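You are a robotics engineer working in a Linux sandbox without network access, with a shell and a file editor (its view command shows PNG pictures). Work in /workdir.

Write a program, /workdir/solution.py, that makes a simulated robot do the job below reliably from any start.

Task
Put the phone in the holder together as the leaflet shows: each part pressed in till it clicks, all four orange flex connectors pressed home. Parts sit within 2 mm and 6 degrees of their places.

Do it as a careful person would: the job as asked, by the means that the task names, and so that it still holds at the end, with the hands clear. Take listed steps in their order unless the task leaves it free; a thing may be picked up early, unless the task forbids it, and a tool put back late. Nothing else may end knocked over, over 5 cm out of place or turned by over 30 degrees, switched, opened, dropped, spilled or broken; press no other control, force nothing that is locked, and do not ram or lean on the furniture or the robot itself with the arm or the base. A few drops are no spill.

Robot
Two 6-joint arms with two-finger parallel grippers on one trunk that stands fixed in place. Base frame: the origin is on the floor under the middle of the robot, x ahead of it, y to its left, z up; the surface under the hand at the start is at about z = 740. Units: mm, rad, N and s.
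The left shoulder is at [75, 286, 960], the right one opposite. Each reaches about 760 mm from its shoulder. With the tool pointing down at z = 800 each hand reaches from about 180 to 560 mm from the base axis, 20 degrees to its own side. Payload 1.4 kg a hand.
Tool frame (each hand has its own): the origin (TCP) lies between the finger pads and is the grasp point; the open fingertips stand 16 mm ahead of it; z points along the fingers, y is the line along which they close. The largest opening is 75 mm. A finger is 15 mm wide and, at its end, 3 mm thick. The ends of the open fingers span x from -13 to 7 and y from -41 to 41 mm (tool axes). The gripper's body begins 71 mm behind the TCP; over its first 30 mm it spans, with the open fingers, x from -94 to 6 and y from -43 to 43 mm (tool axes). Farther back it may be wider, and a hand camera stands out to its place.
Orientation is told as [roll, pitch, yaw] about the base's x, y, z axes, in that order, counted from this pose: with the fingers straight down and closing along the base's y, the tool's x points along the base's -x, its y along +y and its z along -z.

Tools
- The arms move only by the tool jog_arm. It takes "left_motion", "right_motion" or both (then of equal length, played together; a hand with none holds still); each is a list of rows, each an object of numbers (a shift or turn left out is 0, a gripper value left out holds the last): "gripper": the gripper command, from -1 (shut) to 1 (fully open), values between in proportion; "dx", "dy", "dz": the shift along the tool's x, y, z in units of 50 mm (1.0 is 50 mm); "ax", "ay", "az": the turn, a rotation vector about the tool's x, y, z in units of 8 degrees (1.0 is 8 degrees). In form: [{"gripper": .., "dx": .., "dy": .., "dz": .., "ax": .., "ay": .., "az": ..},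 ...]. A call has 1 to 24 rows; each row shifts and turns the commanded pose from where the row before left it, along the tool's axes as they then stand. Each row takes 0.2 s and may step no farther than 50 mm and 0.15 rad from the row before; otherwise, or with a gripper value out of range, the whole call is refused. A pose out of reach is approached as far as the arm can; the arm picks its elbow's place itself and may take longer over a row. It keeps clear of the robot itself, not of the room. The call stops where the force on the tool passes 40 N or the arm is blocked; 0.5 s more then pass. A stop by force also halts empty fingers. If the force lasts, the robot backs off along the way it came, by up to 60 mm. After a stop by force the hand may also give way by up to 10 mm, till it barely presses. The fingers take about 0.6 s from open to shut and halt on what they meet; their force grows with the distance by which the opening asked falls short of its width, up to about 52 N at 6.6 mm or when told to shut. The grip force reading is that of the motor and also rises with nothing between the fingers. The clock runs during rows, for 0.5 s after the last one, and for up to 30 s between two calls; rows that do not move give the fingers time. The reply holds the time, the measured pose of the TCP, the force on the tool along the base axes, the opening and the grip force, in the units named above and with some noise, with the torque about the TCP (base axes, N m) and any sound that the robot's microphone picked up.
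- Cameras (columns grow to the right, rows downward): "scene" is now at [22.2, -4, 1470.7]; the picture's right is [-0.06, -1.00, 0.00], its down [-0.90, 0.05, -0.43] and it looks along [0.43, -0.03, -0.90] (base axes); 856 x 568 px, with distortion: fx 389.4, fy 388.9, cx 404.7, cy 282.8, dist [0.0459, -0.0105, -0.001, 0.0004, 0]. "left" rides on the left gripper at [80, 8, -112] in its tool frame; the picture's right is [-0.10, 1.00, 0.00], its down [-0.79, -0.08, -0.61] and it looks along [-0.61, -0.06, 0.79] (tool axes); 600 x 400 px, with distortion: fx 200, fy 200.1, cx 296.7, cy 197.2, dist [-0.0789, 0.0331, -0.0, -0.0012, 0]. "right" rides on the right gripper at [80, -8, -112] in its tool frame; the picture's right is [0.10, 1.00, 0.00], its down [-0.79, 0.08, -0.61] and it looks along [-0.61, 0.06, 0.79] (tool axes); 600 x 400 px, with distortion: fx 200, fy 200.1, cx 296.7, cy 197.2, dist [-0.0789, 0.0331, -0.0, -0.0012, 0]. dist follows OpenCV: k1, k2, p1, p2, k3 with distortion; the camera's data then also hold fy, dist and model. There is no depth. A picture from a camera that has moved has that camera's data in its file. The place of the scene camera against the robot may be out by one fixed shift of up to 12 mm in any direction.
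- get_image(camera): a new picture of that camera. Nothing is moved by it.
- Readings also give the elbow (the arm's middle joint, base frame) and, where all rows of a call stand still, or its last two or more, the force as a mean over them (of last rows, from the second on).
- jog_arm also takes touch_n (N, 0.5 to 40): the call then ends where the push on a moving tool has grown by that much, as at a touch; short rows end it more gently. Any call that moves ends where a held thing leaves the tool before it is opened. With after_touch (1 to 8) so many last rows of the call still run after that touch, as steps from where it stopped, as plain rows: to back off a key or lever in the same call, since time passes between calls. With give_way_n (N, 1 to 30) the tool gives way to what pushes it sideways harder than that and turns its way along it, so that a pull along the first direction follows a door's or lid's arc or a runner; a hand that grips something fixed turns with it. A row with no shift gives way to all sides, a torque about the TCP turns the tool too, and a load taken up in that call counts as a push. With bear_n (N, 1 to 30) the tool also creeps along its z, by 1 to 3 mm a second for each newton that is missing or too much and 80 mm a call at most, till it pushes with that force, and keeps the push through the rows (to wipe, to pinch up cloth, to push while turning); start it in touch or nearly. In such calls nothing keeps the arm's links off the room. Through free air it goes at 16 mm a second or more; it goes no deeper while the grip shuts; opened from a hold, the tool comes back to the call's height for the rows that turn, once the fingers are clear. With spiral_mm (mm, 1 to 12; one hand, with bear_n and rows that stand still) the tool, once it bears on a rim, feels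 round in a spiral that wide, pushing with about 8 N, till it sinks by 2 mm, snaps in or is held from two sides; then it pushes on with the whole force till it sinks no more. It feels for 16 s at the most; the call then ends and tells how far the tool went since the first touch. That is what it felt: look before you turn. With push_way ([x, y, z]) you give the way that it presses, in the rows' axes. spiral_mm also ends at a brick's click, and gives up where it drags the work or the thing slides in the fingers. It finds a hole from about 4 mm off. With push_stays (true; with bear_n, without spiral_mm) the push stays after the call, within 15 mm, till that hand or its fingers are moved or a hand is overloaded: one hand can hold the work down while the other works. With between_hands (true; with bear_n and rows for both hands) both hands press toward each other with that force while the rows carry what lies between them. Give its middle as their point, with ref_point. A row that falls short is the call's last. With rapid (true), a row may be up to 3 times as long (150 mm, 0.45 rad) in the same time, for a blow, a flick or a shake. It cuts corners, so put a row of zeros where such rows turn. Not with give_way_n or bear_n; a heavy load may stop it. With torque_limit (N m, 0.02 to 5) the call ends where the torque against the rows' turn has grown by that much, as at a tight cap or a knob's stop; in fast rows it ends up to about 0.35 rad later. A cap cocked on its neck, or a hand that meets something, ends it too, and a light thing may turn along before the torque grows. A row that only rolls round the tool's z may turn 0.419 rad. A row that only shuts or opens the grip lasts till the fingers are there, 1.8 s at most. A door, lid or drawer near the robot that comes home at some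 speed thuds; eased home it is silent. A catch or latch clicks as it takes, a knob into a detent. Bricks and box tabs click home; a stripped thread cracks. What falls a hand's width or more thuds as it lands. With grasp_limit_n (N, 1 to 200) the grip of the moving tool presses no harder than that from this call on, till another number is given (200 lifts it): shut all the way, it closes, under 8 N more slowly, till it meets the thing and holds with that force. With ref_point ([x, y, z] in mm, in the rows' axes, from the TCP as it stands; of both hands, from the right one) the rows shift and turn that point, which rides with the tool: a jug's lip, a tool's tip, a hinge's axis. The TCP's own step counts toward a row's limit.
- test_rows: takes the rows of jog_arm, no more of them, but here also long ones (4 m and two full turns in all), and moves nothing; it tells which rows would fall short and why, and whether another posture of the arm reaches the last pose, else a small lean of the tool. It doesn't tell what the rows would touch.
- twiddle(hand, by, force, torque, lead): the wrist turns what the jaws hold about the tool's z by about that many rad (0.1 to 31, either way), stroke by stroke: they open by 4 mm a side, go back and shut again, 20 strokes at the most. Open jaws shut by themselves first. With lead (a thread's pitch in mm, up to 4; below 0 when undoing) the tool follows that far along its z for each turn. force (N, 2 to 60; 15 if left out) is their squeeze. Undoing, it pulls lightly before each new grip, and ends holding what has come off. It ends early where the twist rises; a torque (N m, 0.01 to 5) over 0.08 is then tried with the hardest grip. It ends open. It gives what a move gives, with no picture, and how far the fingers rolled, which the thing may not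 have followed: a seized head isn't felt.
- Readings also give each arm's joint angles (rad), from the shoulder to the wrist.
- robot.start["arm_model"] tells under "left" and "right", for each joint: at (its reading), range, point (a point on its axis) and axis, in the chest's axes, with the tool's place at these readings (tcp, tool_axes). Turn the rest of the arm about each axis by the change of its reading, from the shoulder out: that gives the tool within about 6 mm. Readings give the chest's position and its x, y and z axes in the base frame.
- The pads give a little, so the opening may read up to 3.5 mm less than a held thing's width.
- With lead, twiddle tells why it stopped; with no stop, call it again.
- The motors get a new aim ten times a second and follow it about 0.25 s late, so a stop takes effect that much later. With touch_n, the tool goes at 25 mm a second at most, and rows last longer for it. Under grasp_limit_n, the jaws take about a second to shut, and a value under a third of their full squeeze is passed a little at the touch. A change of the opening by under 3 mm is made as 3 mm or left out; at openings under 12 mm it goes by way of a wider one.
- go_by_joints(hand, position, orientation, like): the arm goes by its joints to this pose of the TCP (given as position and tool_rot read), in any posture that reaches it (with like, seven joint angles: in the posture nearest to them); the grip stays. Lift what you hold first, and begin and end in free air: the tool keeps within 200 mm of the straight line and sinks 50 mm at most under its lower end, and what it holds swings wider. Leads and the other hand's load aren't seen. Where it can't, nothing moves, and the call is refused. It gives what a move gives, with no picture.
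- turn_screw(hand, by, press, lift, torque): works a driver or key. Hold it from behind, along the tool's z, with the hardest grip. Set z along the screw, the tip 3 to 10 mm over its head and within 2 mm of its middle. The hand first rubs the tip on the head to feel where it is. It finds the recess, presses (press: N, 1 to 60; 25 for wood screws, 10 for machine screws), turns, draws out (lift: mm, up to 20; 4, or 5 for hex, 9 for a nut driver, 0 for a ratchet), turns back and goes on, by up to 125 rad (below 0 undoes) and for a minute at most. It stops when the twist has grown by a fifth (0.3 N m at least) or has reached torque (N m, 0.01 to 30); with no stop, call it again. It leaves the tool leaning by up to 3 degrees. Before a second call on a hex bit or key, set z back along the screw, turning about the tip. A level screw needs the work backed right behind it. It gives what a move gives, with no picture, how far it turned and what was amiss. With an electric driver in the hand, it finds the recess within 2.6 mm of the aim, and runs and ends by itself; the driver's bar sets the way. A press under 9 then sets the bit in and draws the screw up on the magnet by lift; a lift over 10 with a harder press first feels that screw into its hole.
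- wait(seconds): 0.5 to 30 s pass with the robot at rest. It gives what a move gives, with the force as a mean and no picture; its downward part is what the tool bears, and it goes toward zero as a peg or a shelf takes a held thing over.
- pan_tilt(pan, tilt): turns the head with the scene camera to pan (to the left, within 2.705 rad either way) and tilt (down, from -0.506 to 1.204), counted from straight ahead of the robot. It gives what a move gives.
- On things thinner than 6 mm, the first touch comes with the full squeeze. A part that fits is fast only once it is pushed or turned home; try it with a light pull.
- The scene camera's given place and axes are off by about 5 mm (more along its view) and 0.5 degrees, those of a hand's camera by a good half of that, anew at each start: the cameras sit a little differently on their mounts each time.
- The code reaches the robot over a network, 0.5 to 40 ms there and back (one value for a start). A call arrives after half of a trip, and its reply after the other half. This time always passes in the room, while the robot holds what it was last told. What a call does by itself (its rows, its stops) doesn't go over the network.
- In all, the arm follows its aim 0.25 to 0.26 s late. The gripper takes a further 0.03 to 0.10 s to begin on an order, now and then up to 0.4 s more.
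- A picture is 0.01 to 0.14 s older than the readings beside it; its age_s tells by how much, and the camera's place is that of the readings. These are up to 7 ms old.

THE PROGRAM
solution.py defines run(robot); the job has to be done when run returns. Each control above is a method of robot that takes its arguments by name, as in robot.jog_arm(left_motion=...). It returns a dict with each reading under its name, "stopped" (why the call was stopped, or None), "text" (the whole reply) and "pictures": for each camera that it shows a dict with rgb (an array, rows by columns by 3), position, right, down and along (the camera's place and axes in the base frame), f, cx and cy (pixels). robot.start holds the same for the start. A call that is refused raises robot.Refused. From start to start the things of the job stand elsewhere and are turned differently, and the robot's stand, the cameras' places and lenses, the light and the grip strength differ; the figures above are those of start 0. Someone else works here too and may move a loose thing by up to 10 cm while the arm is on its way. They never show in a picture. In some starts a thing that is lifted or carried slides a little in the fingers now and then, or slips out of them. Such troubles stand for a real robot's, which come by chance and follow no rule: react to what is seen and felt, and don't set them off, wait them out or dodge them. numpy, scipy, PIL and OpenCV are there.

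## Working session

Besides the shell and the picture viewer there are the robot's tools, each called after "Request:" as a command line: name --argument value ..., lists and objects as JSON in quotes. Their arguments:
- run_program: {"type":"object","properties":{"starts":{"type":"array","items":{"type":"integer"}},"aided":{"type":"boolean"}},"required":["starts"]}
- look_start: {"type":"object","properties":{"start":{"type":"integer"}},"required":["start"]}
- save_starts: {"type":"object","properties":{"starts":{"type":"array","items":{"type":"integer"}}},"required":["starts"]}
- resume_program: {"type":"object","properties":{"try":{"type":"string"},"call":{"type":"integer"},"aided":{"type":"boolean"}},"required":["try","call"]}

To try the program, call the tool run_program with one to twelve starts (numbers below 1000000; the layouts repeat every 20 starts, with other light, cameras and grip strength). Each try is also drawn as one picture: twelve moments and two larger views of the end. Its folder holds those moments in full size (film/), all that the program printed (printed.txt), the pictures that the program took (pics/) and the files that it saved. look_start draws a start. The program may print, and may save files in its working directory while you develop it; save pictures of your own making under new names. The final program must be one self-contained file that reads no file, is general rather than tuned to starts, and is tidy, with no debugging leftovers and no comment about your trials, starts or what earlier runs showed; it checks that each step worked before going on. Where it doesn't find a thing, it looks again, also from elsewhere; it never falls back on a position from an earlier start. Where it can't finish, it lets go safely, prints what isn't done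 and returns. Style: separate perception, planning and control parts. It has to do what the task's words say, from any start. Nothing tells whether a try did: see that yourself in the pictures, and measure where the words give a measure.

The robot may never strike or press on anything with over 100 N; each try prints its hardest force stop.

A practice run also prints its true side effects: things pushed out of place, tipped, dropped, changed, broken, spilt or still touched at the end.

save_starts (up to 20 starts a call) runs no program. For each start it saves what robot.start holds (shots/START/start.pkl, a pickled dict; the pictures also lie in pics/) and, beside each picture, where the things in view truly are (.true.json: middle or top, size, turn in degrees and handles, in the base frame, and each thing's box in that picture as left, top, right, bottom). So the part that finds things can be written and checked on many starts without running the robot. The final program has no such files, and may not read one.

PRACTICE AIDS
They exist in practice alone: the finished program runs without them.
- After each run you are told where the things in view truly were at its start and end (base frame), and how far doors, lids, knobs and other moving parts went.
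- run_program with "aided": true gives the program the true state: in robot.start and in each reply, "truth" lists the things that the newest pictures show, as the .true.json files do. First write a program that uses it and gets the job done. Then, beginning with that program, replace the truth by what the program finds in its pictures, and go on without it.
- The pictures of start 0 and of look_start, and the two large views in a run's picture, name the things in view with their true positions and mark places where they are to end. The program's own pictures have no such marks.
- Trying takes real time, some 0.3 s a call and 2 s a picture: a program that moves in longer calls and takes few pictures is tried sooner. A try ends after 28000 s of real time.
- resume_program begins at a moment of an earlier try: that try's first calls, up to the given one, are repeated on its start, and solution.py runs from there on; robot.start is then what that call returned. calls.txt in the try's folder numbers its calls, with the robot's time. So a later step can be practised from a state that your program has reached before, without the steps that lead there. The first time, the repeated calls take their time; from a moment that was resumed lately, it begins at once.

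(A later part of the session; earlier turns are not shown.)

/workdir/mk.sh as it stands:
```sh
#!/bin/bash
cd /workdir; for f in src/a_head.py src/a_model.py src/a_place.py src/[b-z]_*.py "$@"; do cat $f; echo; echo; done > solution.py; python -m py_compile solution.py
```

```bash
cd /workdir && cat src/d_arm.py
```

```text
# ---------------------------------------------------------------------------
# Control: one arm
# ---------------------------------------------------------------------------

TOOL_DOWN = np.diag([-1.0, 1.0, -1.0])
TIP, NEAR_EDGE, FAR_EDGE = 16.0, 7.0, -4.5      # the fingers' end face in tool axes: its z, and its ends in x
UP = np.array([0.0, 0.0, 1.0])
MOVING_JOINTS, ELBOW = [0, 1, 3, 4, 5, 6], 2
FRICTION = np.array([3.3, 3.3, 0.8, 7.5, 8.0, 6.5]) / 1000     # how far each joint trails its command
STIFFNESS = np.array([230, 470, 280, 12, 10.5, 10])            # N m for each radian that a joint is held back
RUN_UP = np.array([9, 12, 8, -22, 20, 20]) / 1000              # a last stretch that takes up all play
RUN_UP_LENGTH = 7.5
LEAST_BEND = 0.6    # with a straighter elbow, friction reads as a great force
BLOCKED = 13.0      # an upward force that is more than friction shows
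ASTRAY = 4.0        # a hand that keeps missing its goal by this much is held back by something
ABOVE_ALL = 36.0    # no part of the work reaches this height


class Trouble(Exception):
    """A step did not go as planned."""


def tool_pose(tip, yaw=0.0, lean=0.0):
    """The tool with the middle of its fingertips at tip, turned by yaw, leaning ahead by lean."""
    axes = rotation((0, 0, yaw)) @ rotation((0, -lean, 0)) @ TOOL_DOWN
    return pose(np.asarray(tip, float) - TIP * axes[:, 2], axes)


def tip_of(tool):
    return apply(tool, (0, 0, TIP))


def shifted(transform, shift):
    return pose(shift) @ transform


def raised(transform, height):
    return shifted(transform, height * UP)


class Kinematics:
    """The arm's chain of joints, as the robot describes it, in the base frame."""

    def __init__(self, model, chest):
        self.zero = np.array(model["at"], float)[MOVING_JOINTS]
        self.limits = np.array(model["range"], float)[MOVING_JOINTS].T
        self.points = apply(chest, model["point"])[MOVING_JOINTS]
        self.axes = np.array([unit(chest[:3, :3] @ model["axis"][k]) for k in MOVING_JOINTS])
        u, _, v = np.linalg.svd(np.array(model["tool_axes"], float).T)
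        self.tool = chest @ pose(model["tcp"], u @ v)

    def forward(self, joints):
        """The tool's pose and its Jacobian."""
        turn, shift, axes, points = np.eye(3), np.zeros(3), np.empty((6, 3)), np.empty((6, 3))
        for k, angle in enumerate(joints - self.zero):
            axes[k], points[k] = turn @ self.axes[k], turn @ self.points[k] + shift
            turn = turn @ rotation(self.axes[k] * angle)
            shift = points[k] - turn @ self.points[k]
        tool = pose(shift, turn) @ self.tool
        return tool, np.vstack([np.cross(axes, tool[:3, 3] - points).T, axes.T])

    def solve(self, goal, joints, forward=None):
        """Joint angles near the given ones that reach goal, and by how much they miss it."""
        before = math.inf
        for _ in range(40):
            tool, jacobian = (forward or self.forward)(joints)
            miss = twist_between(tool, goal) * LEVER
            distance = np.linalg.norm(miss)
            if distance < 0.005 or abs(before - distance) < 0.01 * distance:
                break
            before, jacobian = distance, jacobian * LEVER[:, None]
            step = np.linalg.solve(jacobian.T @ jacobian + 9 * np.eye(6), jacobian.T @ miss)
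            joints = np.clip(joints + step / max(1.0, np.abs(step).max() / 0.5), *self.limits)
        return joints, distance


class Calibration:
    """Where the tool truly is in the workplace at given joint readings; learnt from each look.

    A Kalman filter over the joints' play, offsets, sag and scale, the pose of the arm's
    foot, and a shift of the tool.
    """

    SPREAD = np.r_[[0.003] * 6, [0.04] * 6, [0.04] * 6, [0.015] * 6, [25] * 3, [0.02] * 3, [1.5] * 3]
    MIDDLE = np.array([0.4, 0.7, 1.7, 0.7, 1.57, 0.4])

    def __init__(self, kinematics, workplace):
        self.kinematics, self.to_workplace = kinematics, inverse(workplace)
        self.state, self.covariance = np.zeros(len(self.SPREAD)), np.diag(self.SPREAD ** 2)
        self.last_joints = self.MIDDLE

    def _terms(self, joints):
        """For each joint, the factors of its play, offset, sag and scale."""
        tool, jacobian = self.kinematics.forward(joints)
        to_weight = tool[:3, :3] @ (-30, 0, -130)
        load = (jacobian[2] + jacobian[3] * to_weight[1] - jacobian[4] * to_weight[0]) / 300
        return np.array([np.exp(-np.abs(joints - self.last_joints) / 0.15), np.ones(6), load, joints - self.MIDDLE])

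    def forward(self, joints):
        """The tool's true pose and its Jacobian, in the workplace frame."""
        errors = (self._terms(joints) * self.state[:24].reshape(4, 6)).sum(0)
        tool, jacobian = self.kinematics.forward(joints + errors)
        foot = pose(self.state[24:27], rotation(self.state[27:30])) @ self.to_workplace
        return foot @ tool @ pose(self.state[30:]), (foot[:3, :3] @ jacobian.reshape(2, 3, 6)).reshape(6, 6)

    def expect(self, joints, mount):
        """The camera's expected pose, the covariance of that, and its slope by the state."""
        kept = np.r_[self._terms(joints)[0], np.ones(27)]
        self.state, self.last_joints = self.state * kept, joints
        self.covariance = self.covariance * np.outer(kept, kept) + np.diag((1 - kept ** 2) * self.SPREAD ** 2)
        self.covariance[:6, :6] += np.eye(6) * 0.001 ** 2
        tool, jacobian = self.forward(joints)
        camera = tool @ mount
        by_joint = jacobian_at(jacobian, camera[:3, 3] - tool[:3, 3])
        by_foot = jacobian_at(np.eye(6), camera[:3, 3] - self.state[24:27])
        by_tool = np.vstack([tool[:3, :3], np.zeros((3, 3))])
        slope = np.hstack([by_joint * factors for factors in self._terms(joints)] + [by_foot, by_tool])
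        return camera, slope @ self.covariance @ slope.T, slope

    def learn(self, slope, surprise, noise):
        gain = self.covariance @ slope.T @ np.linalg.inv(slope @ self.covariance @ slope.T + noise)
        self.state = self.state + gain @ surprise
        self.covariance = self.covariance - gain @ slope @ self.covariance
        self.covariance = (self.covariance + self.covariance.T) / 2


def jacobian_at(jacobian, offset):
    """The Jacobian of a point that rides at this offset from the one it was given for."""
    return np.vstack([jacobian[:3] + np.cross(jacobian[3:].T, offset).T, jacobian[3:]])


def gripper_row(opening):
    return {"gripper": float(np.clip(opening / 37.5 - 1, -1, 1))}


class Arm:
    """Moves one arm by true poses in the workplace frame."""

    def __init__(self, robot, side, sounds):
        self.robot, self.sounds = robot, sounds
        self.side, self.sign = side, 1 if side == "left" else -1
        start = robot.start
        chest = pose(start["chest position"], np.array(start["chest axes"], float).T)
        self.kinematics = Kinematics(start["arm_model"][side], chest)
        self.calibration = Calibration(self.kinematics, pose((0, 0, TABLE)))
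        self.take_reading(start)
        self.command = self.joints
        self.sag = np.zeros(6)      # how far the joints hang behind their command, friction aside
        self.mount = self.given_mount = inverse(self.read_pose) @ camera_of(start["pictures"][side])
        self.blur = 0.8
        self.way_out, self.due = [], []

    def take_reading(self, reply):
        axes = Rotation.from_euler("xyz", reply[self.side + "_tool_rot"]).as_matrix() @ TOOL_DOWN
        self.read_pose = pose(reply[self.side + "_position"], axes)
        guess = np.array(reply[self.side + "_joint angles"], float)[MOVING_JOINTS]
        self.joints = self.kinematics.solve(self.read_pose, guess)[0]
        self.opening = float(reply[self.side + "_gripper_width"])
        self.force = np.array(reply[self.side + "_force"], float)

    @property
    def latched(self):
        """Whether the part at hand was heard to click home, and not to pop out again."""
        return bool(self.sounds) and self.sounds[-1] != "pop"

    @property
    def tool(self):
        return self.calibration.forward(self.joints)[0]

    def levers(self, joints):
        """How the fingertips move with each joint."""
        tool, jacobian = self.calibration.forward(joints)
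        return jacobian_at(jacobian, TIP * tool[:3, 2])[:3]

    def joints_for(self, goal, near=None):
        return self.kinematics.solve(goal, self.joints if near is None else near, self.calibration.forward)

    def joints_in_passing(self, goal, near):
        """Joint angles that put the fingertips where goal has them; the hand leans rather than stretch the arm."""
        joints = self.joints_for(goal, near)[0].copy()
        if joints[ELBOW] < LEAST_BEND:
            joints[ELBOW], free = LEAST_BEND, [0, 1, 3]
            for _ in range(6):
                miss = tip_of(goal) - tip_of(self.calibration.forward(joints)[0])
                joints[free] += np.linalg.solve(self.levers(joints)[:, free], miss).clip(-0.2, 0.2)
        return joints

    def joints_along(self, goals, stride):
        """Joint angles, a row apart: the way out if one is due, then through these poses.

        The fingertips go straight; the hand turns as it would if each joint moved evenly.
        """
        path, self.due = [self.joints] + self.due, []
        for goal in goals:
            first = path[-1]
            start = self.calibration.forward(first)[0]
            twist = twist_between(start, goal)
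            last = self.joints_in_passing(goal, first if np.linalg.norm(twist * LEVER) < 60 else Calibration.MIDDLE)
            count = max(1, math.ceil(max(np.linalg.norm(twist[:3]) / stride, np.abs(last - first).max() / 0.16)))
            for share in np.arange(1, count) / count:
                joints = first + share * (last - first)
                tool, tip = self.calibration.forward(joints)[0], tip_of(start) + share * (tip_of(goal) - tip_of(start))
                path.append(self.joints_in_passing(shifted(tool, tip - tip_of(tool)), joints))
            path.append(last)
        return path[1:]

    def rows_through(self, path):
        """Rows that take the commanded pose through these joint angles in turn."""
        rows, here = [], self.kinematics.forward(self.command)[0]
        for joints in path:
            start, there = here, self.kinematics.forward(joints)[0]
            twist = twist_between(start, there)
            count = max(1, math.ceil(max(np.linalg.norm(twist[:3]) / 49, np.linalg.norm(twist[3:]) / 0.148)))
            for k in range(count):
                before, here = here, nudged(start, twist * (k + 1) / count)
                step = inverse(before) @ here
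                values = np.r_[step[:3, 3] / 50, np.degrees(rotation_vector(step[:3, :3])) / 8]
                rows.append(dict(zip(("dx", "dy", "dz", "ax", "ay", "az"), map(float, values))))
        return rows

    def play(self, rows, **options):
        for first in range(0, len(rows), 24):
            reply = self.robot.jog_arm(**{self.side + "_motion": rows[first:first + 24]}, **options)
            self.take_reading(reply)
            self.sounds += re.findall("snap|click|pop", str(reply.get("heard")))
            if reply["stopped"]:
                self.command = self.joints
                raise Trouble(f"the {self.side} arm stopped: {reply['stopped']}")
            if "out of reach" in reply["text"]:
                self.resume()
                raise Trouble(f"the {self.side} arm fell short")

    def resume(self):
        """Go on from where the hand is, whatever it was last told."""
        self.command = self.joints + self.sag

    def run(self, path, rest=1, opening=None):
        """Lead the joints through these angles; a new opening is made once the hand is up."""
        led = [joints + self.sag for joints in path]
        rows = self.rows_through(led) + [{}] * rest
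        if opening is not None:
            heights = [tip_of(self.calibration.forward(joints)[0])[2] for joints in [self.joints] + path]
            up = int(np.argmax(np.array(heights) >= min(max(heights) - 1, ABOVE_ALL)))
            first = min(len(self.rows_through(led[:up])) + (up > 0), len(rows) - 1)
            rows[first] = {**rows[first], **gripper_row(opening)}
        self.play(rows)
        self.command = led[-1]

    def with_friction(self, path):
        """The path with each joint led by its friction, the way that it is then moving."""
        led, before, lead = [], self.joints, np.zeros(6)
        for joints in path:
            lead = np.clip(lead + 5 * (joints - before), -FRICTION, FRICTION)
            led.append(joints + lead)
            before = joints
        return led

    def move(self, *goals, stride=40.0, **options):
        """Go straight through poses."""
        self.run(self.with_friction(self.joints_along(goals, stride)), **options)

    def approach(self, goal, via=(), tolerance=math.inf, stride=40.0, **options):
        """Come down on goal through free air, all joints ending in the same direction each time.

        The sag is learnt from each attempt, and each is judged a little more leniently than the
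        one before; a click ends them.  After a long swing the joints' play lies anywhere, so
        that attempt does not count.  Returns the fingertips' error.
        """
        *path, last = self.joints_along([*via, raised(goal, RUN_UP_LENGTH)], stride)
        joints, miss = self.joints_for(goal, last)
        if miss > 0.5:
            raise Trouble(f"the {self.side} arm cannot reach {tip_of(goal).round()}")
        levers = self.levers(joints)
        run_up = RUN_UP + np.linalg.pinv(levers) @ (-RUN_UP_LENGTH * UP - levers @ RUN_UP)
        lead, path = FRICTION * np.sign(RUN_UP), self.with_friction(path)
        self.way_out, sag, misses = [joints - run_up * share for share in (0.3, 1)], self.sag, 0
        heard, swung = len(self.sounds), abs(joints[0] - self.joints[0]) > 0.08
        for attempt in range(24):
            self.run(path + [joints + lead - run_up * share for share in (1, 1, 2 / 3, 1 / 3, 0)], **options)
            error = tip_of(self.tool) - tip_of(goal)
            if self.latched and len(self.sounds) > heard:
                return error
            if self.force[2] > BLOCKED and error[2] > 0.5:
                self.sag = sag
                raise Trouble(f"the {self.side} hand has come down on something")
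            if self.force[2] < BLOCKED:
                trust = 0.9 if np.linalg.norm(error) > (3 if attempt else 2) else 0.35 if attempt > 1 else 0.5
                self.sag = self.sag + (joints - self.joints) * trust
            else:
                self.sag = self.sag - 0.25 * run_up
            near = np.linalg.norm(error * (1, 1, 0.5 if error[2] > 0 else 0.8)) < tolerance * (1 + 0.09 * attempt)
            if near and (attempt or not swung):
                return error
            misses += np.linalg.norm(error) > ASTRAY
            if misses > 3:
                break
            path = self.with_friction(self.way_out)
        self.sag = sag
        self.resume()
        raise Trouble(f"the {self.side} hand does not get to {tip_of(goal).round()}")

    def leave(self):
        """Begin the next motion by going back the way that the last approach came."""
        self.due = self.way_out

    def push_on(self, depth):
        """Carry the command straight down, whatever the fingers meet."""
        here = self.kinematics.forward(self.command)[0]
        self.run([self.kinematics.solve(raised(here, -step), self.command)[0] - self.sag
                  for step in np.linspace(0, depth, math.ceil(depth / 2.5) + 1)[1:]], rest=0)

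    def touch_down(self, gap):
        """Go down till the fingertips rest lightly on what lies about gap below them."""
        for step in (gap + 1.5, 1.5, 1.5, 1.5):
            before = tip_of(self.tool)[2]
            self.push_on(step)
            if self.force[2] > 8 or before - tip_of(self.tool)[2] < step - 1.2:
                return

    def bear(self, *forces):
        """Push on what the fingertips rest on with each of these forces in turn."""
        give = self.levers(self.joints) / 1000 / STIFFNESS
        self.run([self.joints + force @ give for force in forces], rest=0)

    def grip(self, opening, **options):
        self.play([gripper_row(opening)], **options)

    def holds(self, width):
        return abs(self.opening - width) < 2.5
```

```bash
cd /workdir && cat src/h_job.py
```

```text
# ---------------------------------------------------------------------------
# Control: the job
# ---------------------------------------------------------------------------

HOVER, CARRY = 14.0, 44.0       # the fingertips' height over what is looked at, and when crossing over
GRIP_FORCE, DRAG_FORCE = 15.0, 10.0
PLAY, FLEX = 1.0, 0.35          # how far the readings move while the fingertips stay: at once, and per newton
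PRESS_FORCES = (12, 19, 25, 29, 31, 33)
SWAYS = [(1, 0), (-1, 0), (0, 1), (0, -1), (0, 0)]


class Job:
    def __init__(self, robot):
        self.robot, self.world, self.sounds = robot, World(), []
        self.arms = [Arm(robot, side, self.sounds) for side in ("left", "right")]
        self.active = self.arms[0]

    # -- getting about --------------------------------------------------------

    def park(self, arm):
        """Take a hand up and back to its own side."""
        rest = arm.calibration.to_workplace @ tool_pose((240, 340 * arm.sign, TABLE + 190))
        arm.move(raised(arm.tool, max(0.0, 80 - tip_of(arm.tool)[2])), rest, rest=0)

    def use(self, arm):
        if self.active is not arm:
            self.park(self.active)
        self.active = arm

    def go(self, arm, goal, **options):
        """Approach a pose from wherever the hand is, crossing over at carrying height."""
        self.use(arm)
        here, via = arm.tool, []
        twist = twist_between(here, goal)
        if np.linalg.norm(twist[:2]) > 12 or np.linalg.norm(twist[3:]) > 0.25:
            start, end = (raised(p, max(0.0, CARRY - tip_of(p)[2])) for p in (here, raised(goal, RUN_UP_LENGTH)))
            via = [start, start, end, end]
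            if tip_of(start)[2] > CARRY + 40:
                via.insert(-2, raised(end, 40))
        return arm.approach(goal, via, **options)

    def look(self, arm, held=(), view=None):
        """Take a picture with a hand's camera and find where that camera is."""
        view = view or snapshot(arm)
        locate_camera(arm, self.world, view, held)
        even_out(view, self.world.bodies())
        return view

    def look_at(self, spot, close=False):
        arm, tool = viewpoint(self.arms, np.asarray(spot, float), self.active, close)
        self.go(arm, tool, opening=75)
        return self.look(arm)

    # -- getting to know the place and the hands ---------------------------------

    def get_bearings(self):
        for arm in self.arms:
            self.park(arm)
        for pan, tilt in ((None, None), (0.0, 1.1), (0.4, 1.0), (-0.4, 1.0), (0.0, 0.85)):
            if pan is not None:
                self.robot.pan_tilt(pan=pan, tilt=tilt)
            workplace = find_workplace(self.world, self.robot.get_image(camera="scene")["pictures"]["scene"])
            if workplace is not None:
                break
        else:
            raise Trouble("the holder and the mats are not to be seen")
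        for arm in self.arms:
            arm.calibration = Calibration(arm.kinematics, workplace)
        for arm in self.arms[::-1]:
            self.calibrate(arm)

    def calibrate(self, arm):
        """Find a hand's camera on the hand, the hand in the workplace, and its fingertips' height."""
        self.use(arm)
        arm.move(nearest_reachable(arm, [(-70 - 20 * k, (60 + 25 * k) * arm.sign) for k in range(5)], 120),
                 rest=2, opening=75)
        view = snapshot(arm)
        fit_mount(arm, [view], [])
        self.look(arm, view=view)
        bare = [(x, y * arm.sign) for x, y in ((-100, 85), (-125, 95), (-88, 100))]
        arm.approach(nearest_reachable(arm, [(-135, 75 * arm.sign)], 55))
        views = [self.look(arm)]
        arm.grip(16)
        arm.play([{}])
        views.append(self.look(arm))
        fit_mount(arm, views, self.world.bodies())
        arm.grip(0, grasp_limit_n=GRIP_FORCE)
        touch = raised(nearest_reachable(arm, bare, -5), 5)
        arm.approach(raised(touch, 20))
        self.look(arm)
        arm.approach(raised(touch, 3))
        arm.push_on(8)
        self.look(arm)
        height = apply(arm.tool, [(NEAR_EDGE, 0, TIP), (FAR_EDGE, 0, TIP)])[:, 2].min()
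        sight = (0, 0, TIP) - arm.mount[:3, 3]
        remount(arm, shifted(arm.mount, -sight * height / sight[2]))
        arm.leave()

    # -- finding parts ---------------------------------------------------------------

    def search(self, part):
        """Look for a part: where it was lost, on its own mat, round the holder, on the other mat."""
        side = math.copysign(1, part.post[1, 3])
        rounds = [([(x, 225 * side) for x in (-80, -20, 40)], mat_region(side)),
                  ([(-110, 0), (-15, 45), (-15, -45), (45, 0)], (-185, 100, -125, 125)),
                  ([(x, -225 * side) for x in (-80, -20, 40)], mat_region(-side)),
                  ([(x, y * side) for x in (-130, 30) for y in (160, 300)], mat_region(side))]
        if part.last_seen is not None:
            x, y = part.last_seen
            near = (max(x - 70, -185), min(x + 70, 100), y - 70, y + 70)
            rounds.insert(0, ([(x, y), (x - 35, y + 25), (x - 35, y - 25)], near))
        for spots, region in rounds:
            survey(self.world, part, [self.look_at((*spot, 0)) for spot in spots], region)
            if part.pose is not None:
                return
        part.misses.clear()
        raise Trouble(f"the {part.name} is not to be found")

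    # -- moving parts ------------------------------------------------------------------

    def transfer(self, part):
        """Take a part to its seat, or to a place from which it can be gripped better."""
        try:
            plan, relief = self.hover_over(part)
            start, hold = part.pose, self.pick_up(plan.arm, part, plan.grasp)
        except Trouble:
            if part.pose is not None:
                part.lose(None if len(part.misses) == 2 else part.pose[:2, 3])
            raise
        arm, width = plan.arm, plan.grasp.width
        part.lose(start[:2, 3])
        try:
            self.put_down(arm, part, hold, width, plan.target, relief)
        except Trouble:
            part.lose(tip_of(arm.tool))
            if arm.holds(width):
                self.put_down(arm, part, hold, width, start, relief)
            raise

    def hover_over(self, part):
        """Plan a transfer, and see from just over the part that the plan still holds."""
        for _ in range(4):
            plan, relief = plan_transfer(self.world, self.arms, part, self.active)
            arm, grasp, planned = plan.arm, plan.grasp, part.pose
            self.go(arm, raised(planned @ inverse(grasp.hold), HOVER), opening=max(grasp.opening, 26))
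            view = self.look(arm)
            confirm(self.world, part, view)
            keep_track(self.world, view, part)
            if part.pose is None:
                raise Trouble(f"the {part.name} is no longer where it was")
            relief = Relief(self.world.bodies(part))
            fingers = apply(part.pose @ inverse(grasp.hold), finger_points(grasp.width, grasp.opening))
            if (np.linalg.norm(twist_between(planned, part.pose) * (1, 1, 1, 20, 20, 20)) < 4
                    and relief.rise_needed(fingers) < 0.7):
                break
        return plan, relief

    def pick_up(self, arm, part, grasp):
        """Grip a part; returns its pose in the tool frame."""
        tool = part.pose @ inverse(grasp.hold)
        part.grips.append(tool)
        part.misses.append(tool)
        error = arm.approach(raised(tool, 1.5), tolerance=1.3, opening=grasp.opening)
        arm.push_on(max(0.5, 1.9 + error[2]))
        hold = pose((inverse(arm.tool) @ part.pose)[:3, 3] * (1, 0, 1), grasp.hold[:3, :3])
        arm.grip(0, grasp_limit_n=GRIP_FORCE)
        arm.leave()
        if not arm.holds(grasp.width):
            arm.grip(grasp.opening)
            raise Trouble(f"the fingers missed the {part.name}")
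        part.misses.clear()
        return hold

    def put_down(self, arm, part, hold, width, target, relief):
        """Carry the held part to target, let it go, and see where it has come to lie."""
        release = release_pose(target, hold, width, relief)[0]
        self.go(arm, raised(release, 6), stride=30)
        view = self.look(arm, held=[apply(hold, part.box * 1.05)])
        hold = in_hand(self.world, part, arm.tool, hold, view)
        release = release_pose(target, hold, width, relief)[0]
        arm.approach(release, tolerance=0.65)
        if not arm.holds(width):
            raise Trouble(f"the {part.name} slipped out")
        let_go = arm.tool @ hold
        arm.grip(release_opening(release, width, relief))
        arm.leave()
        arm.approach(raised(release, HOVER))
        if width < 26:
            arm.grip(30)
        self.observe(arm, part, pose((*let_go[:2, 3], target[2, 3]), target[:3, :3]))

    def observe(self, arm, part, *expected):
        """See where a part lies that the hand has just left; its place is unknown if it is not there."""
        part.pose = expected[0]
        view = self.look(arm)
        part.pose, part.views = best_fit(self.world, part, expected, view), [view]
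        doubtful = evidence(self.world, part, part.pose, [view])[1] < CONVINCING
        if doubtful or part.over_seat and off_seat(part) > 0.6 and part.size[:2].max() < 16:
            part.views.append(self.look_at(part.pose[:3, 3], close=True))
            part.pose = fit_part(self.world, part, part.pose, part.views)
        if max(evidence(self.world, part, part.pose, [view])[1] for view in part.views) < PRESENT:
            part.lose(expected[0][:2, 3])

    # -- pressing ------------------------------------------------------------------------

    def press(self, arm, gap, sway=0.0):
        """Press down ever harder till something clicks; at last a share of the force goes to all sides."""
        arm.touch_down(gap)
        for force in PRESS_FORCES:
            if not arm.latched and arm.force[2] < PRESS_FORCES[-1] - 3:
                arm.bear(-force * UP)
        if sway and not arm.latched:
            arm.bear(*[24 * np.array([sway * x, sway * y, -1]) for x, y in SWAYS for _ in range(2)])
        arm.leave()

    def put_fingers_over(self, part):
        """Bring a shut hand to just over the middle of a part; returns the arm and its pose in touch."""
        top = apply(part.pose, (0, 0, part.size[2] if part.flank > 1.5 else part.flank + 1.2))
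        arm, tool = plan_press(self.arms, top, Relief(self.world.bodies(part)), self.active,
                               lean_cost=6.0 if part.small else 3.5, failed=part.presses)
        self.use(arm)
        arm.grip(0)
        if np.linalg.norm(twist_between(arm.tool, tool) * (1, 1, 0, 100, 100, 100)) > 35:
            self.go(arm, raised(tool, HOVER))
            self.look(arm)
        error = self.go(arm, raised(tool, 2), tolerance=0.8 if part.small else 1.3)
        return arm, tool, 2 + error[2]

    def lift_off(self, arm, tool, part, *expected):
        """Take the fingers off a part and, unless it has clicked home, see where it lies."""
        arm.approach(raised(tool, HOVER))
        if not arm.latched:
            arm.grip(40)
            self.observe(arm, part, *expected)

    def press_home(self, part):
        arm, tool, gap = self.put_fingers_over(part)
        part.presses.append(tool)
        self.press(arm, gap, 0.2)
        self.lift_off(arm, tool, part, part.pose)

    def drag(self, part):
        """Slide a part towards its seat under the shut fingers."""
        way = (part.seat - part.pose)[:3, 3] * (1, 1, 0)
        arm, tool, gap = self.put_fingers_over(part)
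        arm.touch_down(gap)
        arm.bear(-DRAG_FORCE * UP)
        start = tip_of(arm.tool)
        for pull in np.arange(0.1, 1.0, 0.04) * DRAG_FORCE:
            arm.bear(pull * unit(way) - DRAG_FORCE * UP)
            moved = (tip_of(arm.tool) - start) @ unit(way) - PLAY - pull * FLEX
            if moved > np.linalg.norm(way) or arm.force[2] < 0 or arm.latched:
                break
        arm.bear(-DRAG_FORCE * UP)
        arm.move(raised(arm.tool, RUN_UP_LENGTH))
        self.lift_off(arm, tool, part, *[shifted(part.pose, share * way) for share in (1, 0.5, 0)])

    def fit_in(self, part):
        """Bring a part to its seat and press it home, starting over from wherever it gets to."""
        failure, transfers, presses, drags = None, 0, 0, 0
        self.sounds.clear()
        for _ in range(30):
            try:
                if part.pose is None:
                    self.search(part)
                elif presses < (1 if self.sounds else 3) and off_seat(part) < 1 + 0.2 * max(0, transfers - 2):
                    presses += 1
                    self.press_home(part)
                elif drags + (part.flank > 1.5) < transfers and can_be_dragged(part):
                    drags, presses = drags + 1, 0
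                    self.drag(part)
                else:
                    transfers, presses = transfers + 1, 0
                    self.transfer(part)
            except Trouble as trouble:
                failure = trouble
                self.back_off()
            if self.active.latched:
                part.settle_in()
                return
        raise failure or Trouble(f"the {part.name} does not click home")

    def back_off(self):
        """Let go of whatever is held and lift the hand."""
        arm = self.active
        with contextlib.suppress(Trouble):
            if arm.opening > 1:
                arm.grip(arm.opening + 4)
        for _ in range(6):
            with contextlib.suppress(Trouble):
                arm.move(raised(arm.tool, max(3.0, CARRY - tip_of(arm.tool)[2])), stride=10)
                arm.resume()
                if tip_of(arm.tool)[2] > CARRY - 6:
                    return

    def plug_in(self, flap):
        """Sweep an open connector down from behind with the shut fingers, and press it home."""
        self.sounds.clear()
        for _ in range(4):
            along, relief = flap.hinge[:3, 1], Relief([self.world.fixed])
            arm, tool = plan_press(self.arms, apply(flap.hinge, (0, PLUG_AT, 0)), relief, self.active, (0.0,))
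            behind = shifted(tool, 5 * UP - along * (PLUG_AT + 12))
            try:
                self.use(arm)
                arm.grip(0)
                self.go(arm, raised(behind, HOVER))
                self.look(arm)
                arm.approach(behind, tolerance=1.3)
                arm.move(shifted(tool, 5 * UP + along * 4.5), stride=6)
                arm.approach(raised(tool, 3), tolerance=1.1)
                self.press(arm, 4.0)
                arm.approach(raised(tool, HOVER))
                arm.grip(40)
                flap.angle = flap_angle(self.world, flap, self.look(arm))
            except Trouble:
                self.back_off()
            flap.done = flap.angle < 0.4
            if flap.done:
                return
        raise Trouble(f"the {flap.name} does not stay down")

    def assemble(self):
        self.get_bearings()
        for name in ORDER:
            if name in self.world.parts:
                self.fit_in(self.world.parts[name])
            else:
                self.plug_in(self.world.connectors[name])


def run(robot):
    job = Job(robot)
    try:
        job.assemble()
    except (Trouble, robot.Refused) as trouble:
        things = {**job.world.parts, **job.world.connectors}
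        print(f"Stopped: {trouble}. Not done: {', '.join(name for name in ORDER if not things[name].done)}.")
    with contextlib.suppress(Trouble, robot.Refused):
        job.back_off()
        job.park(job.active)
```

```bash
cd /workdir && ./mk.sh dev/x2.py && cat dev/x2.py && cat src/g_plan.py
```

```text
import pickle, time
LOG=[]; PICS=[]; EV=[]
LAYOUTS=[(376,0),(526,100),(376,100),(476,-50),(426,100),(376,150),(426,50),(376,-50),(476,0),(476,100),(476,50)]
def f1(a,n=1):
    if isinstance(a,(np.ndarray,float,np.floating)): return str(np.round(np.asarray(a,float),n).tolist()).replace(', ',' ').replace('.0 ',' ').replace('-0 ','0 ').replace('.0]',']')
    return str(a)
class Spy:
    def __init__(s,r):
        s.r=r; s.start=r.start; s.Refused=r.Refused; s.truth={t['name']:t for t in r.start.get('truth',[])}; s.clock=s.tilt=0; s.fresh=set(); s.origin=(0,0); s.out=open('notes.txt','w')
    def __getattr__(s,n):
        def call(**kw):
            out=getattr(s.r,n)(**kw)
            if n=='get_image':
                s.pic=out['pictures'][kw['camera']]; s.fresh={t['name'] for t in out.get('truth') or []}
                for t in out.get('truth') or []: s.truth[t['name']]=t
                if kw['camera']=='scene' and s.truth and s.origin==(0,0): s.origin=max(LAYOUTS,key=lambda o:sum(np.hypot(t['centre'][0]-o[0]-p[0],t['centre'][1]-o[1]-p[1])<4 for t in s.truth.values() for p in POSTS.values()))
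            for t in out.get('truth') or []:
                if t['name']=='phone frame' and abs(t['tilt']-s.tilt)>0.5: s.tilt=t['tilt']; note('FRAME',t['centre'],t['tilt'],loud=True)
            s.clock=out.get('clock',s.clock)
            LOG.append((n,kw,{k:v for k,v in out.items() if k not in('pictures','text')}))
            if n!='get_image':
                extra=[l for l in out['text'].split('\n') if not l.startswith(('clock','left_','right_','chest','head','truth','left joints','right joints','heard','stops so far'))]
                if extra: note('>>',' | '.join(extra)[:200],loud=True)
                if out.get('heard') and 'snap' not in str(out['heard']): note('HEARD',out['heard'],loud=True)
            return out
        return call
def note(tag,*a,loud=False):
    line=' '.join([f'{SPY.clock:.0f} c{len(LOG)} p{len(PICS)-1}',tag,*map(f1,a)]); SPY.out.write(line+'\n'); SPY.out.flush()
    if loud: print(line[:160])
def tr(name,at=None):
    if name not in SPY.fresh: return 'T?'
    t=SPY.truth[name]; c=np.array(t['centre'],float)-(*SPY.origin,740)
    if at is None: return f"T {c[0]:.0f} {c[1]:.0f} {c[2]:.0f} y{t.get('yaw',-90)+90} t{t.get('tilt')} {t.get('now','')}"
    p=JOB.world.parts[name]; e=c-apply(at,(0,0,p.size[2]/2))
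    return f"T{f1(e)} y{57.3*wrapped(math.radians(t['yaw']+90)-yaw_of(at),2*math.pi/min(p.turns,4)):.0f} t{t['tilt']}/{57.3*tilt_of(at):.0f}"
def wrap(owner,name):
    def deco(f):
        old=getattr(owner,name) if owner else globals()[name]
        new=lambda *a,**k: f(old,*a,**k)
        setattr(owner,name,new) if owner else globals().__setitem__(name,new)
    return deco
@wrap(Calibration,'learn')
def _(old,cal,slope,surprise,noise):
    SPY.surprise=surprise; old(cal,slope,surprise,noise)
@wrap(Job,'look')
def _(old,job,arm,held=(),view=None):
    v=old(job,arm,held,view); W=job.world; v.surprise=SPY.surprise
    PICS.append(dict(call=len(LOG),side=arm.side,pic=SPY.pic,camera=v.camera,mount=arm.mount,opening=v.opening,blur=arm.blur,joints=arm.joints,surprise=v.surprise,parts={n:p.pose for n,p in W.parts.items()},flaps={n:c.angle for n,c in W.connectors.items()},truth={n:SPY.truth[n] for n in SPY.fresh},tag=TAG[:],hold=HOLD[0] if len(held) else None))
    if len(held): note('held',v.surprise*LEVER,tr(TAG[1],arm.tool@HOLD[0]))
    elif np.abs(v.surprise*LEVER).max()>4 and TAG[0]!='cal': note('surprise',v.surprise*LEVER)
    return v
TAG=['cal','']; HOLD=[None]
@wrap(Job,'calibrate')
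def _(old,job,arm):
    h=old(job,arm); note('touch',arm.side,h,arm.force,twist_between(arm.given_mount,arm.mount)*LEVER,arm.blur)
@wrap(Job,'search')
def _(old,job,part):
    TAG[:]='search',part.name; was={n for n,p in job.world.parts.items() if p.pose is not None}; again=part.surveyed
    old(job,part); note('search',part.name,[n[:5] for n,p in job.world.parts.items() if p.pose is not None and n not in was],part.pose[:3,3],tr(part.name,part.pose),loud=again)
@wrap(None,'confirm')
def _(old,world,part,view):
    before=part.pose; old(world,part,view)
    if part.pose is None: note('GONE',part.name,tr(part.name,before),loud=True)
    elif part.pose is before: note('TRUSTED',part.name,tr(part.name,before),loud=True)
    else: note('hover',part.name[:8],part.pose[:3,3],twist_between(before,part.pose)[[0,1,2,5]]*(1,1,1,57),f'{evidence(world,part,part.pose,[view])[1]:.2f}',tr(part.name,part.pose))
@wrap(Job,'transfer')
def _(old,job,part):
    TAG[:]='hover',part.name; old(job,part)
@wrap(Job,'pick_up')
def _(old,job,arm,part,grasp):
    n=len(LOG); h=HOLD[0]=old(job,arm,part,grasp); R=grasp.hold
    note('grip',arm.side[0],(h-R)[:3,3],arm.opening,grasp.width,'lean',float(np.arcsin(R[0,2])),'yaw',57*yaw_of(arm.tool@pose(axes=TOOL_DOWN)),'n',len(LOG)-n); TAG[0]='held'; return h
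@wrap(Job,'observe')
def _(old,job,arm,part,*expected):
    TAG[0]='put'; old(job,arm,part,*expected); expected=expected[0]; ref=part.seat if np.linalg.norm((expected-part.seat)[:2,3])<10 else expected
    d=lambda at:np.r_[(at-ref)[:2,3],57.3*wrapped(yaw_of(at)-yaw_of(ref),2*math.pi/part.turns)]
    PICS[-1]['expected']=expected
    if part.pose is None: note('NOT THERE',part.name,d(expected),tr(part.name,ref),loud=True)
    else: note('put',part.name[:8],d(expected),d(part.pose),f'{evidence(job.world,part,part.pose,part.views)[1]:.2f}',tr(part.name,ref),len(part.views),loud=ref is not expected and off_seat(part)>1)
@wrap(Job,'press')
def _(old,job,arm,gap,sway=0):
    n=len(LOG); z=tip_of(arm.tool); old(job,arm,gap,sway); r=arm.latched
    if r and TAG[1] in JOB.world.parts:
        p=JOB.world.parts[TAG[1]]
        for t in LOG[-1][2].get('truth') or []:
            if t['name']==TAG[1]: FINAL[TAG[1]]=(np.zeros(3),57.3*wrapped(math.radians(t['yaw']+90),2*math.pi/min(4,p.turns)),t['tilt']-2)
    note('press',TAG[1][:8],r,arm.force,z,tip_of(arm.tool)-z,arm.side[0],f'{tilt_of(arm.tool@pose(axes=TOOL_DOWN)):.2f}','n',len(LOG)-n,loud=sway and (not r or any(len(c[1].get(arm.side+'_motion',()))>8 for c in LOG[n:]))); return r
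@wrap(Job,'drag')
def _(old,job,part):
    n=len(LOG); old(job,part); note('drag',part.name,len(LOG)-n,loud=True)
@wrap(Job,'plug_in')
def _(old,job,flap):
    TAG[:]='flap',flap.name; old(job,flap)
    if flap.base and SPY.truth:
        job.park(job.active); SPY.pan_tilt(pan=0,tilt=0.54); SPY.get_image(camera='scene'); report()
def report():
    for n,p in JOB.world.parts.items():
        if n in SPY.fresh and p.done:
            t=SPY.truth[n]; e=np.array(t['centre'],float)-(*SPY.origin,740)-apply(p.seat,(0,0,p.size[2]/2)); y=57.3*wrapped(math.radians(t['yaw']+90),2*math.pi/min(4,p.turns))
            FINAL[n]=(e,y,t['tilt'])
FINAL={}
@wrap(None,'flap_angle')
def _(old,world,flap,view):
    a=old(world,flap,view); note('flap',flap.name[:8],float(a),tr(flap.name),loud=a>0.2); return a
@wrap(Job,'back_off')
def _(old,job):
    import sys
    if sys.exc_info()[1]: note('TROUBLE',sys.exc_info()[1],loud=True)
    old(job)
_init=Job.__init__
def init(job,robot):
    global JOB; JOB=job; _init(job,robot)
Job.__init__=init
_run=run
def run(robot):
    global SPY; SPY=Spy(robot); t=time.time()
    try:
        _run(SPY)
        SPY.get_image(camera='scene'); W=JOB.world; report()
        if SPY.truth: note('FINAL unseen',[n[:5] for n in W.parts if n not in FINAL],*[f'{n[:5]} {f1(e)} y{y:.0f} t{t}' for n,(e,y,t) in FINAL.items() if np.abs(e).max()>1.3 or abs(y)>2.5 or t>1],loud=True)
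        print('done',sum(p.done for p in W.parts.values()),sum(c.done for c in W.connectors.values()),'clock',round(SPY.clock),'calls',len(LOG),'pics',len(PICS),'real',round(time.time()-t),'cpu',round(time.process_time()))
    finally:
        LOG.append(('origin',{},{'origin':SPY.origin})); pickle.dump((LOG,PICS),open('log.pkl','wb'))
# ---------------------------------------------------------------------------
# Planning
# ---------------------------------------------------------------------------

LEANS = (0.0, 0.15, 0.3, 0.45, 0.6, -0.15, -0.3, -0.45, -0.6)
CLEARANCES = ((9, 2.5, 0), (6, 2.5, 0.6), (6, 1.5, 1.6), (4, 1, 3))    # room in the jaws, room round them, cost
CATCH = 1.2           # a part rests this far above its seat till it is pressed
SEAT_SHIFT, SEAT_TURN = 1.6, 0.08       # how well a part must lie to be pressed
PART_GAP, FINGER_GAP = 1.0, 1.8         # the least room under a part and under a finger when letting go
OTHER_WAY_ROUND = 3.0   # the cost of seating a part in another turn than the nearest
REPEAT_COST = 0.75      # the cost of a grip like an earlier one; it counts twice if that one missed
PINCH_COST = 4.0        # the cost of a grip that may catch what the part lies on
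RELAY_COST = 5.0        # the cost of putting a part down to grip it anew
MAT_END, LEAFLET_SLOPE = 90.0, 0.65     # the hand keeps off the leaflet, which stands behind the mats
HAND_CORNERS = np.array([(x, y, z) for x, z in ((-94, -71), (-60, -40), (-4.5, 16), (95, -95), (6, 16))
                         for y in (-45, 45)], float)

BODY_FRONT, BODY_TOP = 192.0, 872.0     # the hand and its camera keep off the robot's own stand
CAMERA_AT = (80, 0, -112)

Grasp = namedtuple("Grasp", "hold width opening cost at_end")
Transfer = namedtuple("Transfer", "arm grasp target cost")


@functools.lru_cache(maxsize=None)
def finger_points(narrow, wide):
    """Points on the undersides of both fingers between two openings (tool axes)."""
    profile = np.array([(6.5, -9.6, 7.7), (6.5, TIP, 2.6), (FAR_EDGE, TIP, 2.6), (-18.9, 1.8, 6), (-30, -11, 9)])
    points = []
    for start, end in zip(profile, profile[1:]):
        for x, z, thickness in np.linspace(start, end, 9):
            for y in np.linspace(narrow / 2, wide / 2 + thickness, math.ceil((wide - narrow) / 2 + thickness)):
                points += [(x, y, z), (x, -y, z)]
    return np.array(points)


def least_opening(width):
    return max(width + 4, 13.0)


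def release_opening(tool, width, relief):
    """How wide the fingers can open at this pose to let go."""
    roomy = [width + room for room in (7, 10)
             if relief.rise_needed(apply(tool, finger_points(width, width + room)), 1.5) < -FINGER_GAP - 0.7]
    return min(max([least_opening(width), *roomy]), 75.0)


def strain(arm, tool):
    """A cost for bringing the arm to this pose; infinite where it cannot or must not go."""
    hand = apply(tool, HAND_CORNERS)
    if (hand[:, 0] > MAT_END + LEAFLET_SLOPE * hand[:, 2]).any():
        return math.inf
    joints, miss = arm.joints_for(tool, Calibration.MIDDLE)
    room = np.minimum(joints - arm.kinematics.limits[0], arm.kinematics.limits[1] - joints)
    if miss > 0.1 or room.min() < 0.08 or joints[ELBOW] < LEAST_BEND:
        return math.inf
    x, _, z = apply(arm.kinematics.forward(joints)[0], [CAMERA_AT, (6, 43, -71), (6, -43, -71)]).T
    if ((x < BODY_FRONT) & (z < BODY_TOP)).any():
        return math.inf
    return 4 * max(0.0, 0.95 - joints[ELBOW]) + 4 * max(0.0, 0.25 - room.min()) + 0.5 * max(0.0, joints[0] - 0.7)


def grasp_frame(part, turn, lean, slide, height):
    """The tool's pose in a part's frame: pads centred slide ahead, lowest corner at height."""
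    axes = rotation((0, 0, turn)) @ rotation((0, -lean, 0)) @ TOOL_DOWN
    corner = np.array([NEAR_EDGE if lean >= 0 else FAR_EDGE, 0, TIP])
    wedge = min(NEAR_EDGE - FAR_EDGE, (part.flank - max(height, 0)) / max(math.tan(abs(lean)), 1e-3))
    ahead = slide - math.copysign(0.47 * wedge, lean)
    return pose((ahead * math.cos(turn), ahead * math.sin(turn), height) - axes @ corner, axes)


def grip_offsets(part, reach):
    """Where along a part the pads may lie, as shares of its reach, and whether that is its very end."""
    offsets = [] if part.round else [(share, False) for share in (0.3, 0.6) if share * reach <= 8]
    if reach < 12:
        offsets.append((0.6 if part.round else 1 + 1.5 / reach, True))
    return [(0.0, False)] + [(sign * share, at_end) for share, at_end in offsets for sign in (-1, 1)]


def may_pinch(relief, tool, width, opening):
    """Whether the fingers could come down too far here, and would then shut on something else."""
    shut, wide = (apply(raised(tool, -2), finger_points(gap, gap)) for gap in (width - 0.25, opening))
    return relief.rise_needed(shut, 0) > 0 > relief.rise_needed(wide, 0)


def grasps(part, at, relief):
    """The ways to grip a part that lies at this pose without touching anything else."""
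    wanted = min(part.flank - 2.4, 1.5)
    for turn in np.linspace(0, 2 * math.pi, 12 if part.round else 4, endpoint=False):
        along, width = part.size[:2] if abs(math.cos(turn)) > 0.5 else part.size[1::-1]
        for lean, (share, at_end) in itertools.product(LEANS, grip_offsets(part, along / 2)):
            if width > 65 or at_end and lean:
                continue
            tool = at @ grasp_frame(part, turn, lean, share * along / 2, wanted)
            repeats = sum(np.linalg.norm(twist_between(tool, earlier) * (1, 1, 0, 30, 30, 30)) < 6
                          for earlier in part.grips + part.misses)
            cost = (2.5 * abs(lean) + 0.5 * (lean < 0) + 1.2 * abs(share) + 2 * at_end
                    + 6 * abs(tool[2, 1]) + 3 * max(0.0, 0.85 + tool[2, 2]) + REPEAT_COST * repeats)
            for room, margin, tightness in CLEARANCES:
                opening = max(width + room, 13.0)
                rise = max(0.0, relief.rise_needed(apply(tool, finger_points(width, opening)), margin)) / at[2, 2]
                if wanted + rise <= max(part.flank - 1.8, 0.01):
                    hold = inverse(grasp_frame(part, turn, lean, share * along / 2, wanted + rise))
                    risky = may_pinch(relief, at @ inverse(hold), width, opening)
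                    yield Grasp(hold, width, opening, cost + tightness + PINCH_COST * risky, at_end)
                    if not risky:
                        break


def release_pose(target, hold, width, relief):
    """The tool's pose for letting go over target, and how far the part then drops."""
    tool = target @ inverse(hold)
    fingers = apply(tool, finger_points(width, least_opening(width)))
    drop = max(PART_GAP, relief.rise_needed(fingers) + FINGER_GAP)
    return raised(tool, drop), drop


def best_transfer(arms, at, options, targets, relief, favoured=None, bound=math.inf):
    """The cheapest way to take a part from at to one of the targets [(pose, cost)], or None."""
    candidates = []
    for grasp, (target, extra) in itertools.product(options, targets):
        release, drop = release_pose(target, grasp.hold, grasp.width, relief)
        turned = abs(yaw_of(release @ pose(axes=TOOL_DOWN)))
        if turned < 2.6:
            cost = grasp.cost + extra + 0.6 * (drop - PART_GAP) + 0.5 * turned
            candidates += [(cost + 0.6 * (arm is not favoured), arm, grasp, target, release) for arm in arms]
    best, known = None, {}
    for cost, arm, grasp, target, release in sorted(candidates, key=lambda candidate: candidate[0]):
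        if cost >= bound:
            break
        for tool in (at @ inverse(grasp.hold), release):
            key = (arm.side, tool[:3, :3].round(2).tobytes(), tool is release, target[:2, 3].tobytes())
            if cost < bound:
                cost += known[key] if key in known else known.setdefault(key, strain(arm, tool))
        if cost < bound:
            best, bound = Transfer(arm, grasp, target, cost), cost
    return best


def seat_targets(part, at):
    """The poses from which the part can be pressed home; the least turn from at costs nothing."""
    period, seat = 2 * math.pi / part.turns, raised(part.seat, CATCH)
    nearest = round(wrapped(yaw_of(at) - yaw_of(seat)) / period)
    return [(seat @ flat_pose(0, 0, 0, (nearest + k) * period), OTHER_WAY_ROUND * (k > 0)) for k in range(part.turns)]


def off_seat(part):
    """How far a part lies off its seat, as a share of what is allowed before pressing."""
    off = inverse(part.seat) @ part.pose
    turn = abs(wrapped(yaw_of(off), 2 * math.pi / part.turns))
    swing = turn * np.linalg.norm(part.size[:2]) / 2
    return max(np.linalg.norm(off[:2, 3]) / SEAT_SHIFT, turn / SEAT_TURN, swing / SEAT_SHIFT)


def can_be_dragged(part):
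    """Whether a part lies a little beside its seat, and would slide there under a fingertip."""
    off = (part.pose - part.seat)[:3, 3]
    return abs(off[2]) < 4 and 1.0 < np.linalg.norm(off[:2]) < min(7.0, 0.45 * part.size[:2].min())


def resting_places(world, part):
    """Free places where the part can be put down between two grips."""
    relief = Relief(world.bodies(part))
    radius = np.linalg.norm(part.size[:2]) / 2
    if part.flank < 1.5:
        spots = [(*other.post[:3, 3], 0.0) for other in world.parts.values()
                 if min(other.size[:2]) > 0.65 * min(part.size[:2])]
        radius += 4
    else:
        spots = [(x, y, 0.0, 0.0) for x in (-72 - radius, -110 - radius) for y in (0, -60, 60)]
        radius += 10
    disc_points = np.array([(r * math.cos(a), r * math.sin(a), 0) for r in np.linspace(0, radius, 12)
                            for a in np.linspace(0, 2 * math.pi, 60)])
    return [flat_pose(*spot) for spot in spots if relief.rise_needed(disc_points + spot[:3], 3) < 0.1]


def plan_transfer(world, arms, part, favoured):
    """How to bring a part to its seat, or else to a place from which it can be brought there."""
    relief = Relief(world.bodies(part))
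    options = list(grasps(part, part.pose, relief))
    doubt = 2 * RELAY_COST * (tilt_of(part.pose) > 0.17)
    targets = [(target, cost + doubt) for target, cost in seat_targets(part, part.pose)]
    best = best_transfer(arms, part.pose, [grasp for grasp in options if not grasp.at_end], targets, relief, favoured)
    if best and best.cost < RELAY_COST + 2:
        return best, relief
    for place in resting_places(world, part):
        for turn in (0.0, 0.6, -0.6, 1.57, -1.57):
            rest = place @ flat_pose(0, 0, 0, turn)
            bound = (best.cost if best else math.inf) - RELAY_COST
            first = best_transfer(arms, part.pose, options, [(raised(rest, 0.3), 0.0)], relief, favoured, bound)
            if first:
                firm = [grasp for grasp in grasps(part, rest, relief) if not grasp.at_end]
                targets = seat_targets(part, rest)
                second = best_transfer(arms, rest, firm, targets, relief, first.arm, bound - first.cost)
                if second:
                    best = first._replace(cost=first.cost + second.cost + RELAY_COST)
                    break
    if best is None:
        raise Trouble(f"no way was found to grip the {part.name} and bring it to its seat")
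    return best, relief


def pressing_pose(spot, yaw, lean):
    """The tool with the lowest part of its shut fingers on spot."""
    contact = NEAR_EDGE if lean > 0 else FAR_EDGE if lean < 0 else (NEAR_EDGE + FAR_EDGE) / 2
    return tool_pose(spot, yaw, lean) @ pose((-contact, 0, 0))


def plan_press(arms, spot, relief, favoured, yaws=(0.0, 0.5, -0.5, 1.57, -1.57), lean_cost=3.5, failed=()):
    """The arm and the pose with which to press on spot; poses like those that failed are shunned."""
    best = (math.inf, None, None)
    for arm, yaw, lean in itertools.product(arms, yaws, LEANS):
        tool = pressing_pose(spot, yaw, lean)
        cost = lean_cost * abs(lean) + 0.5 * (lean != 0) + 0.5 * (lean < 0) + 0.2 * abs(yaw)
        cost += 0.3 * np.linalg.norm(twist_between(arm.tool, tool)[3:]) if arm is favoured else 0.9
        cost += 3 * max(0.0, relief.rise_needed(apply(tool, finger_points(-SHUT_OVERLAP, -SHUT_OVERLAP))))
        cost += 0.7 * sum(np.linalg.norm(twist_between(other, tool)[3:]) < 0.35 for other in failed)
        if cost < best[0]:
            cost += strain(arm, tool)
            if cost < best[0]:
                best = (cost, arm, tool)
    if best[1] is None:
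        raise Trouble(f"no hand can press at {np.round(spot)}")
    return best[1:]


def viewpoint(arms, spot, favoured, close=False):
    """The arm and the pose from which a hand's camera looks steeply down on spot (x, y, z).

    Leaning the hand ahead brings its camera down for a close look.
    """
    height, leans, sight = (38.0, (0.6, 0.45, 0.3, 0.15, 0.0), -0.75) if close else (47.0, LEANS[:4], -0.385)
    best = (math.inf, None, None)
    for arm, yaw, lean in itertools.product(arms, (0.0, 0.8, -0.8, 1.57, -1.57), leans):
        tool = tool_pose((0, 0, height), yaw, lean)
        camera = tool @ arm.mount
        ray = camera[:3, :3] @ (0, sight, 1)
        tool = shifted(tool, spot - camera[:3, 3] - ray * (spot[2] - camera[2, 3]) / ray[2])
        cost = 4 * abs(lean - leans[0]) + 0.4 * abs(yaw) + 0.6 * (arm is not favoured)
        if cost < best[0]:
            best = min(best, (cost + strain(arm, tool), arm, tool), key=lambda choice: choice[0])
    if best[1] is None:
        raise Trouble(f"no hand can look at {np.round(spot)}")
    return best[1:]


def nearest_reachable(arm, spots, height):
    """The tool's pose over the first of these spots that the arm reaches with ease."""
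    poses = [(tool_pose((*spot, height), lean=lean), 0.3 * k + 6 * lean)
             for k, spot in enumerate(spots) for lean in LEANS[:3]]
    return min(poses, key=lambda choice: choice[1] + strain(arm, choice[0]))[0]
```

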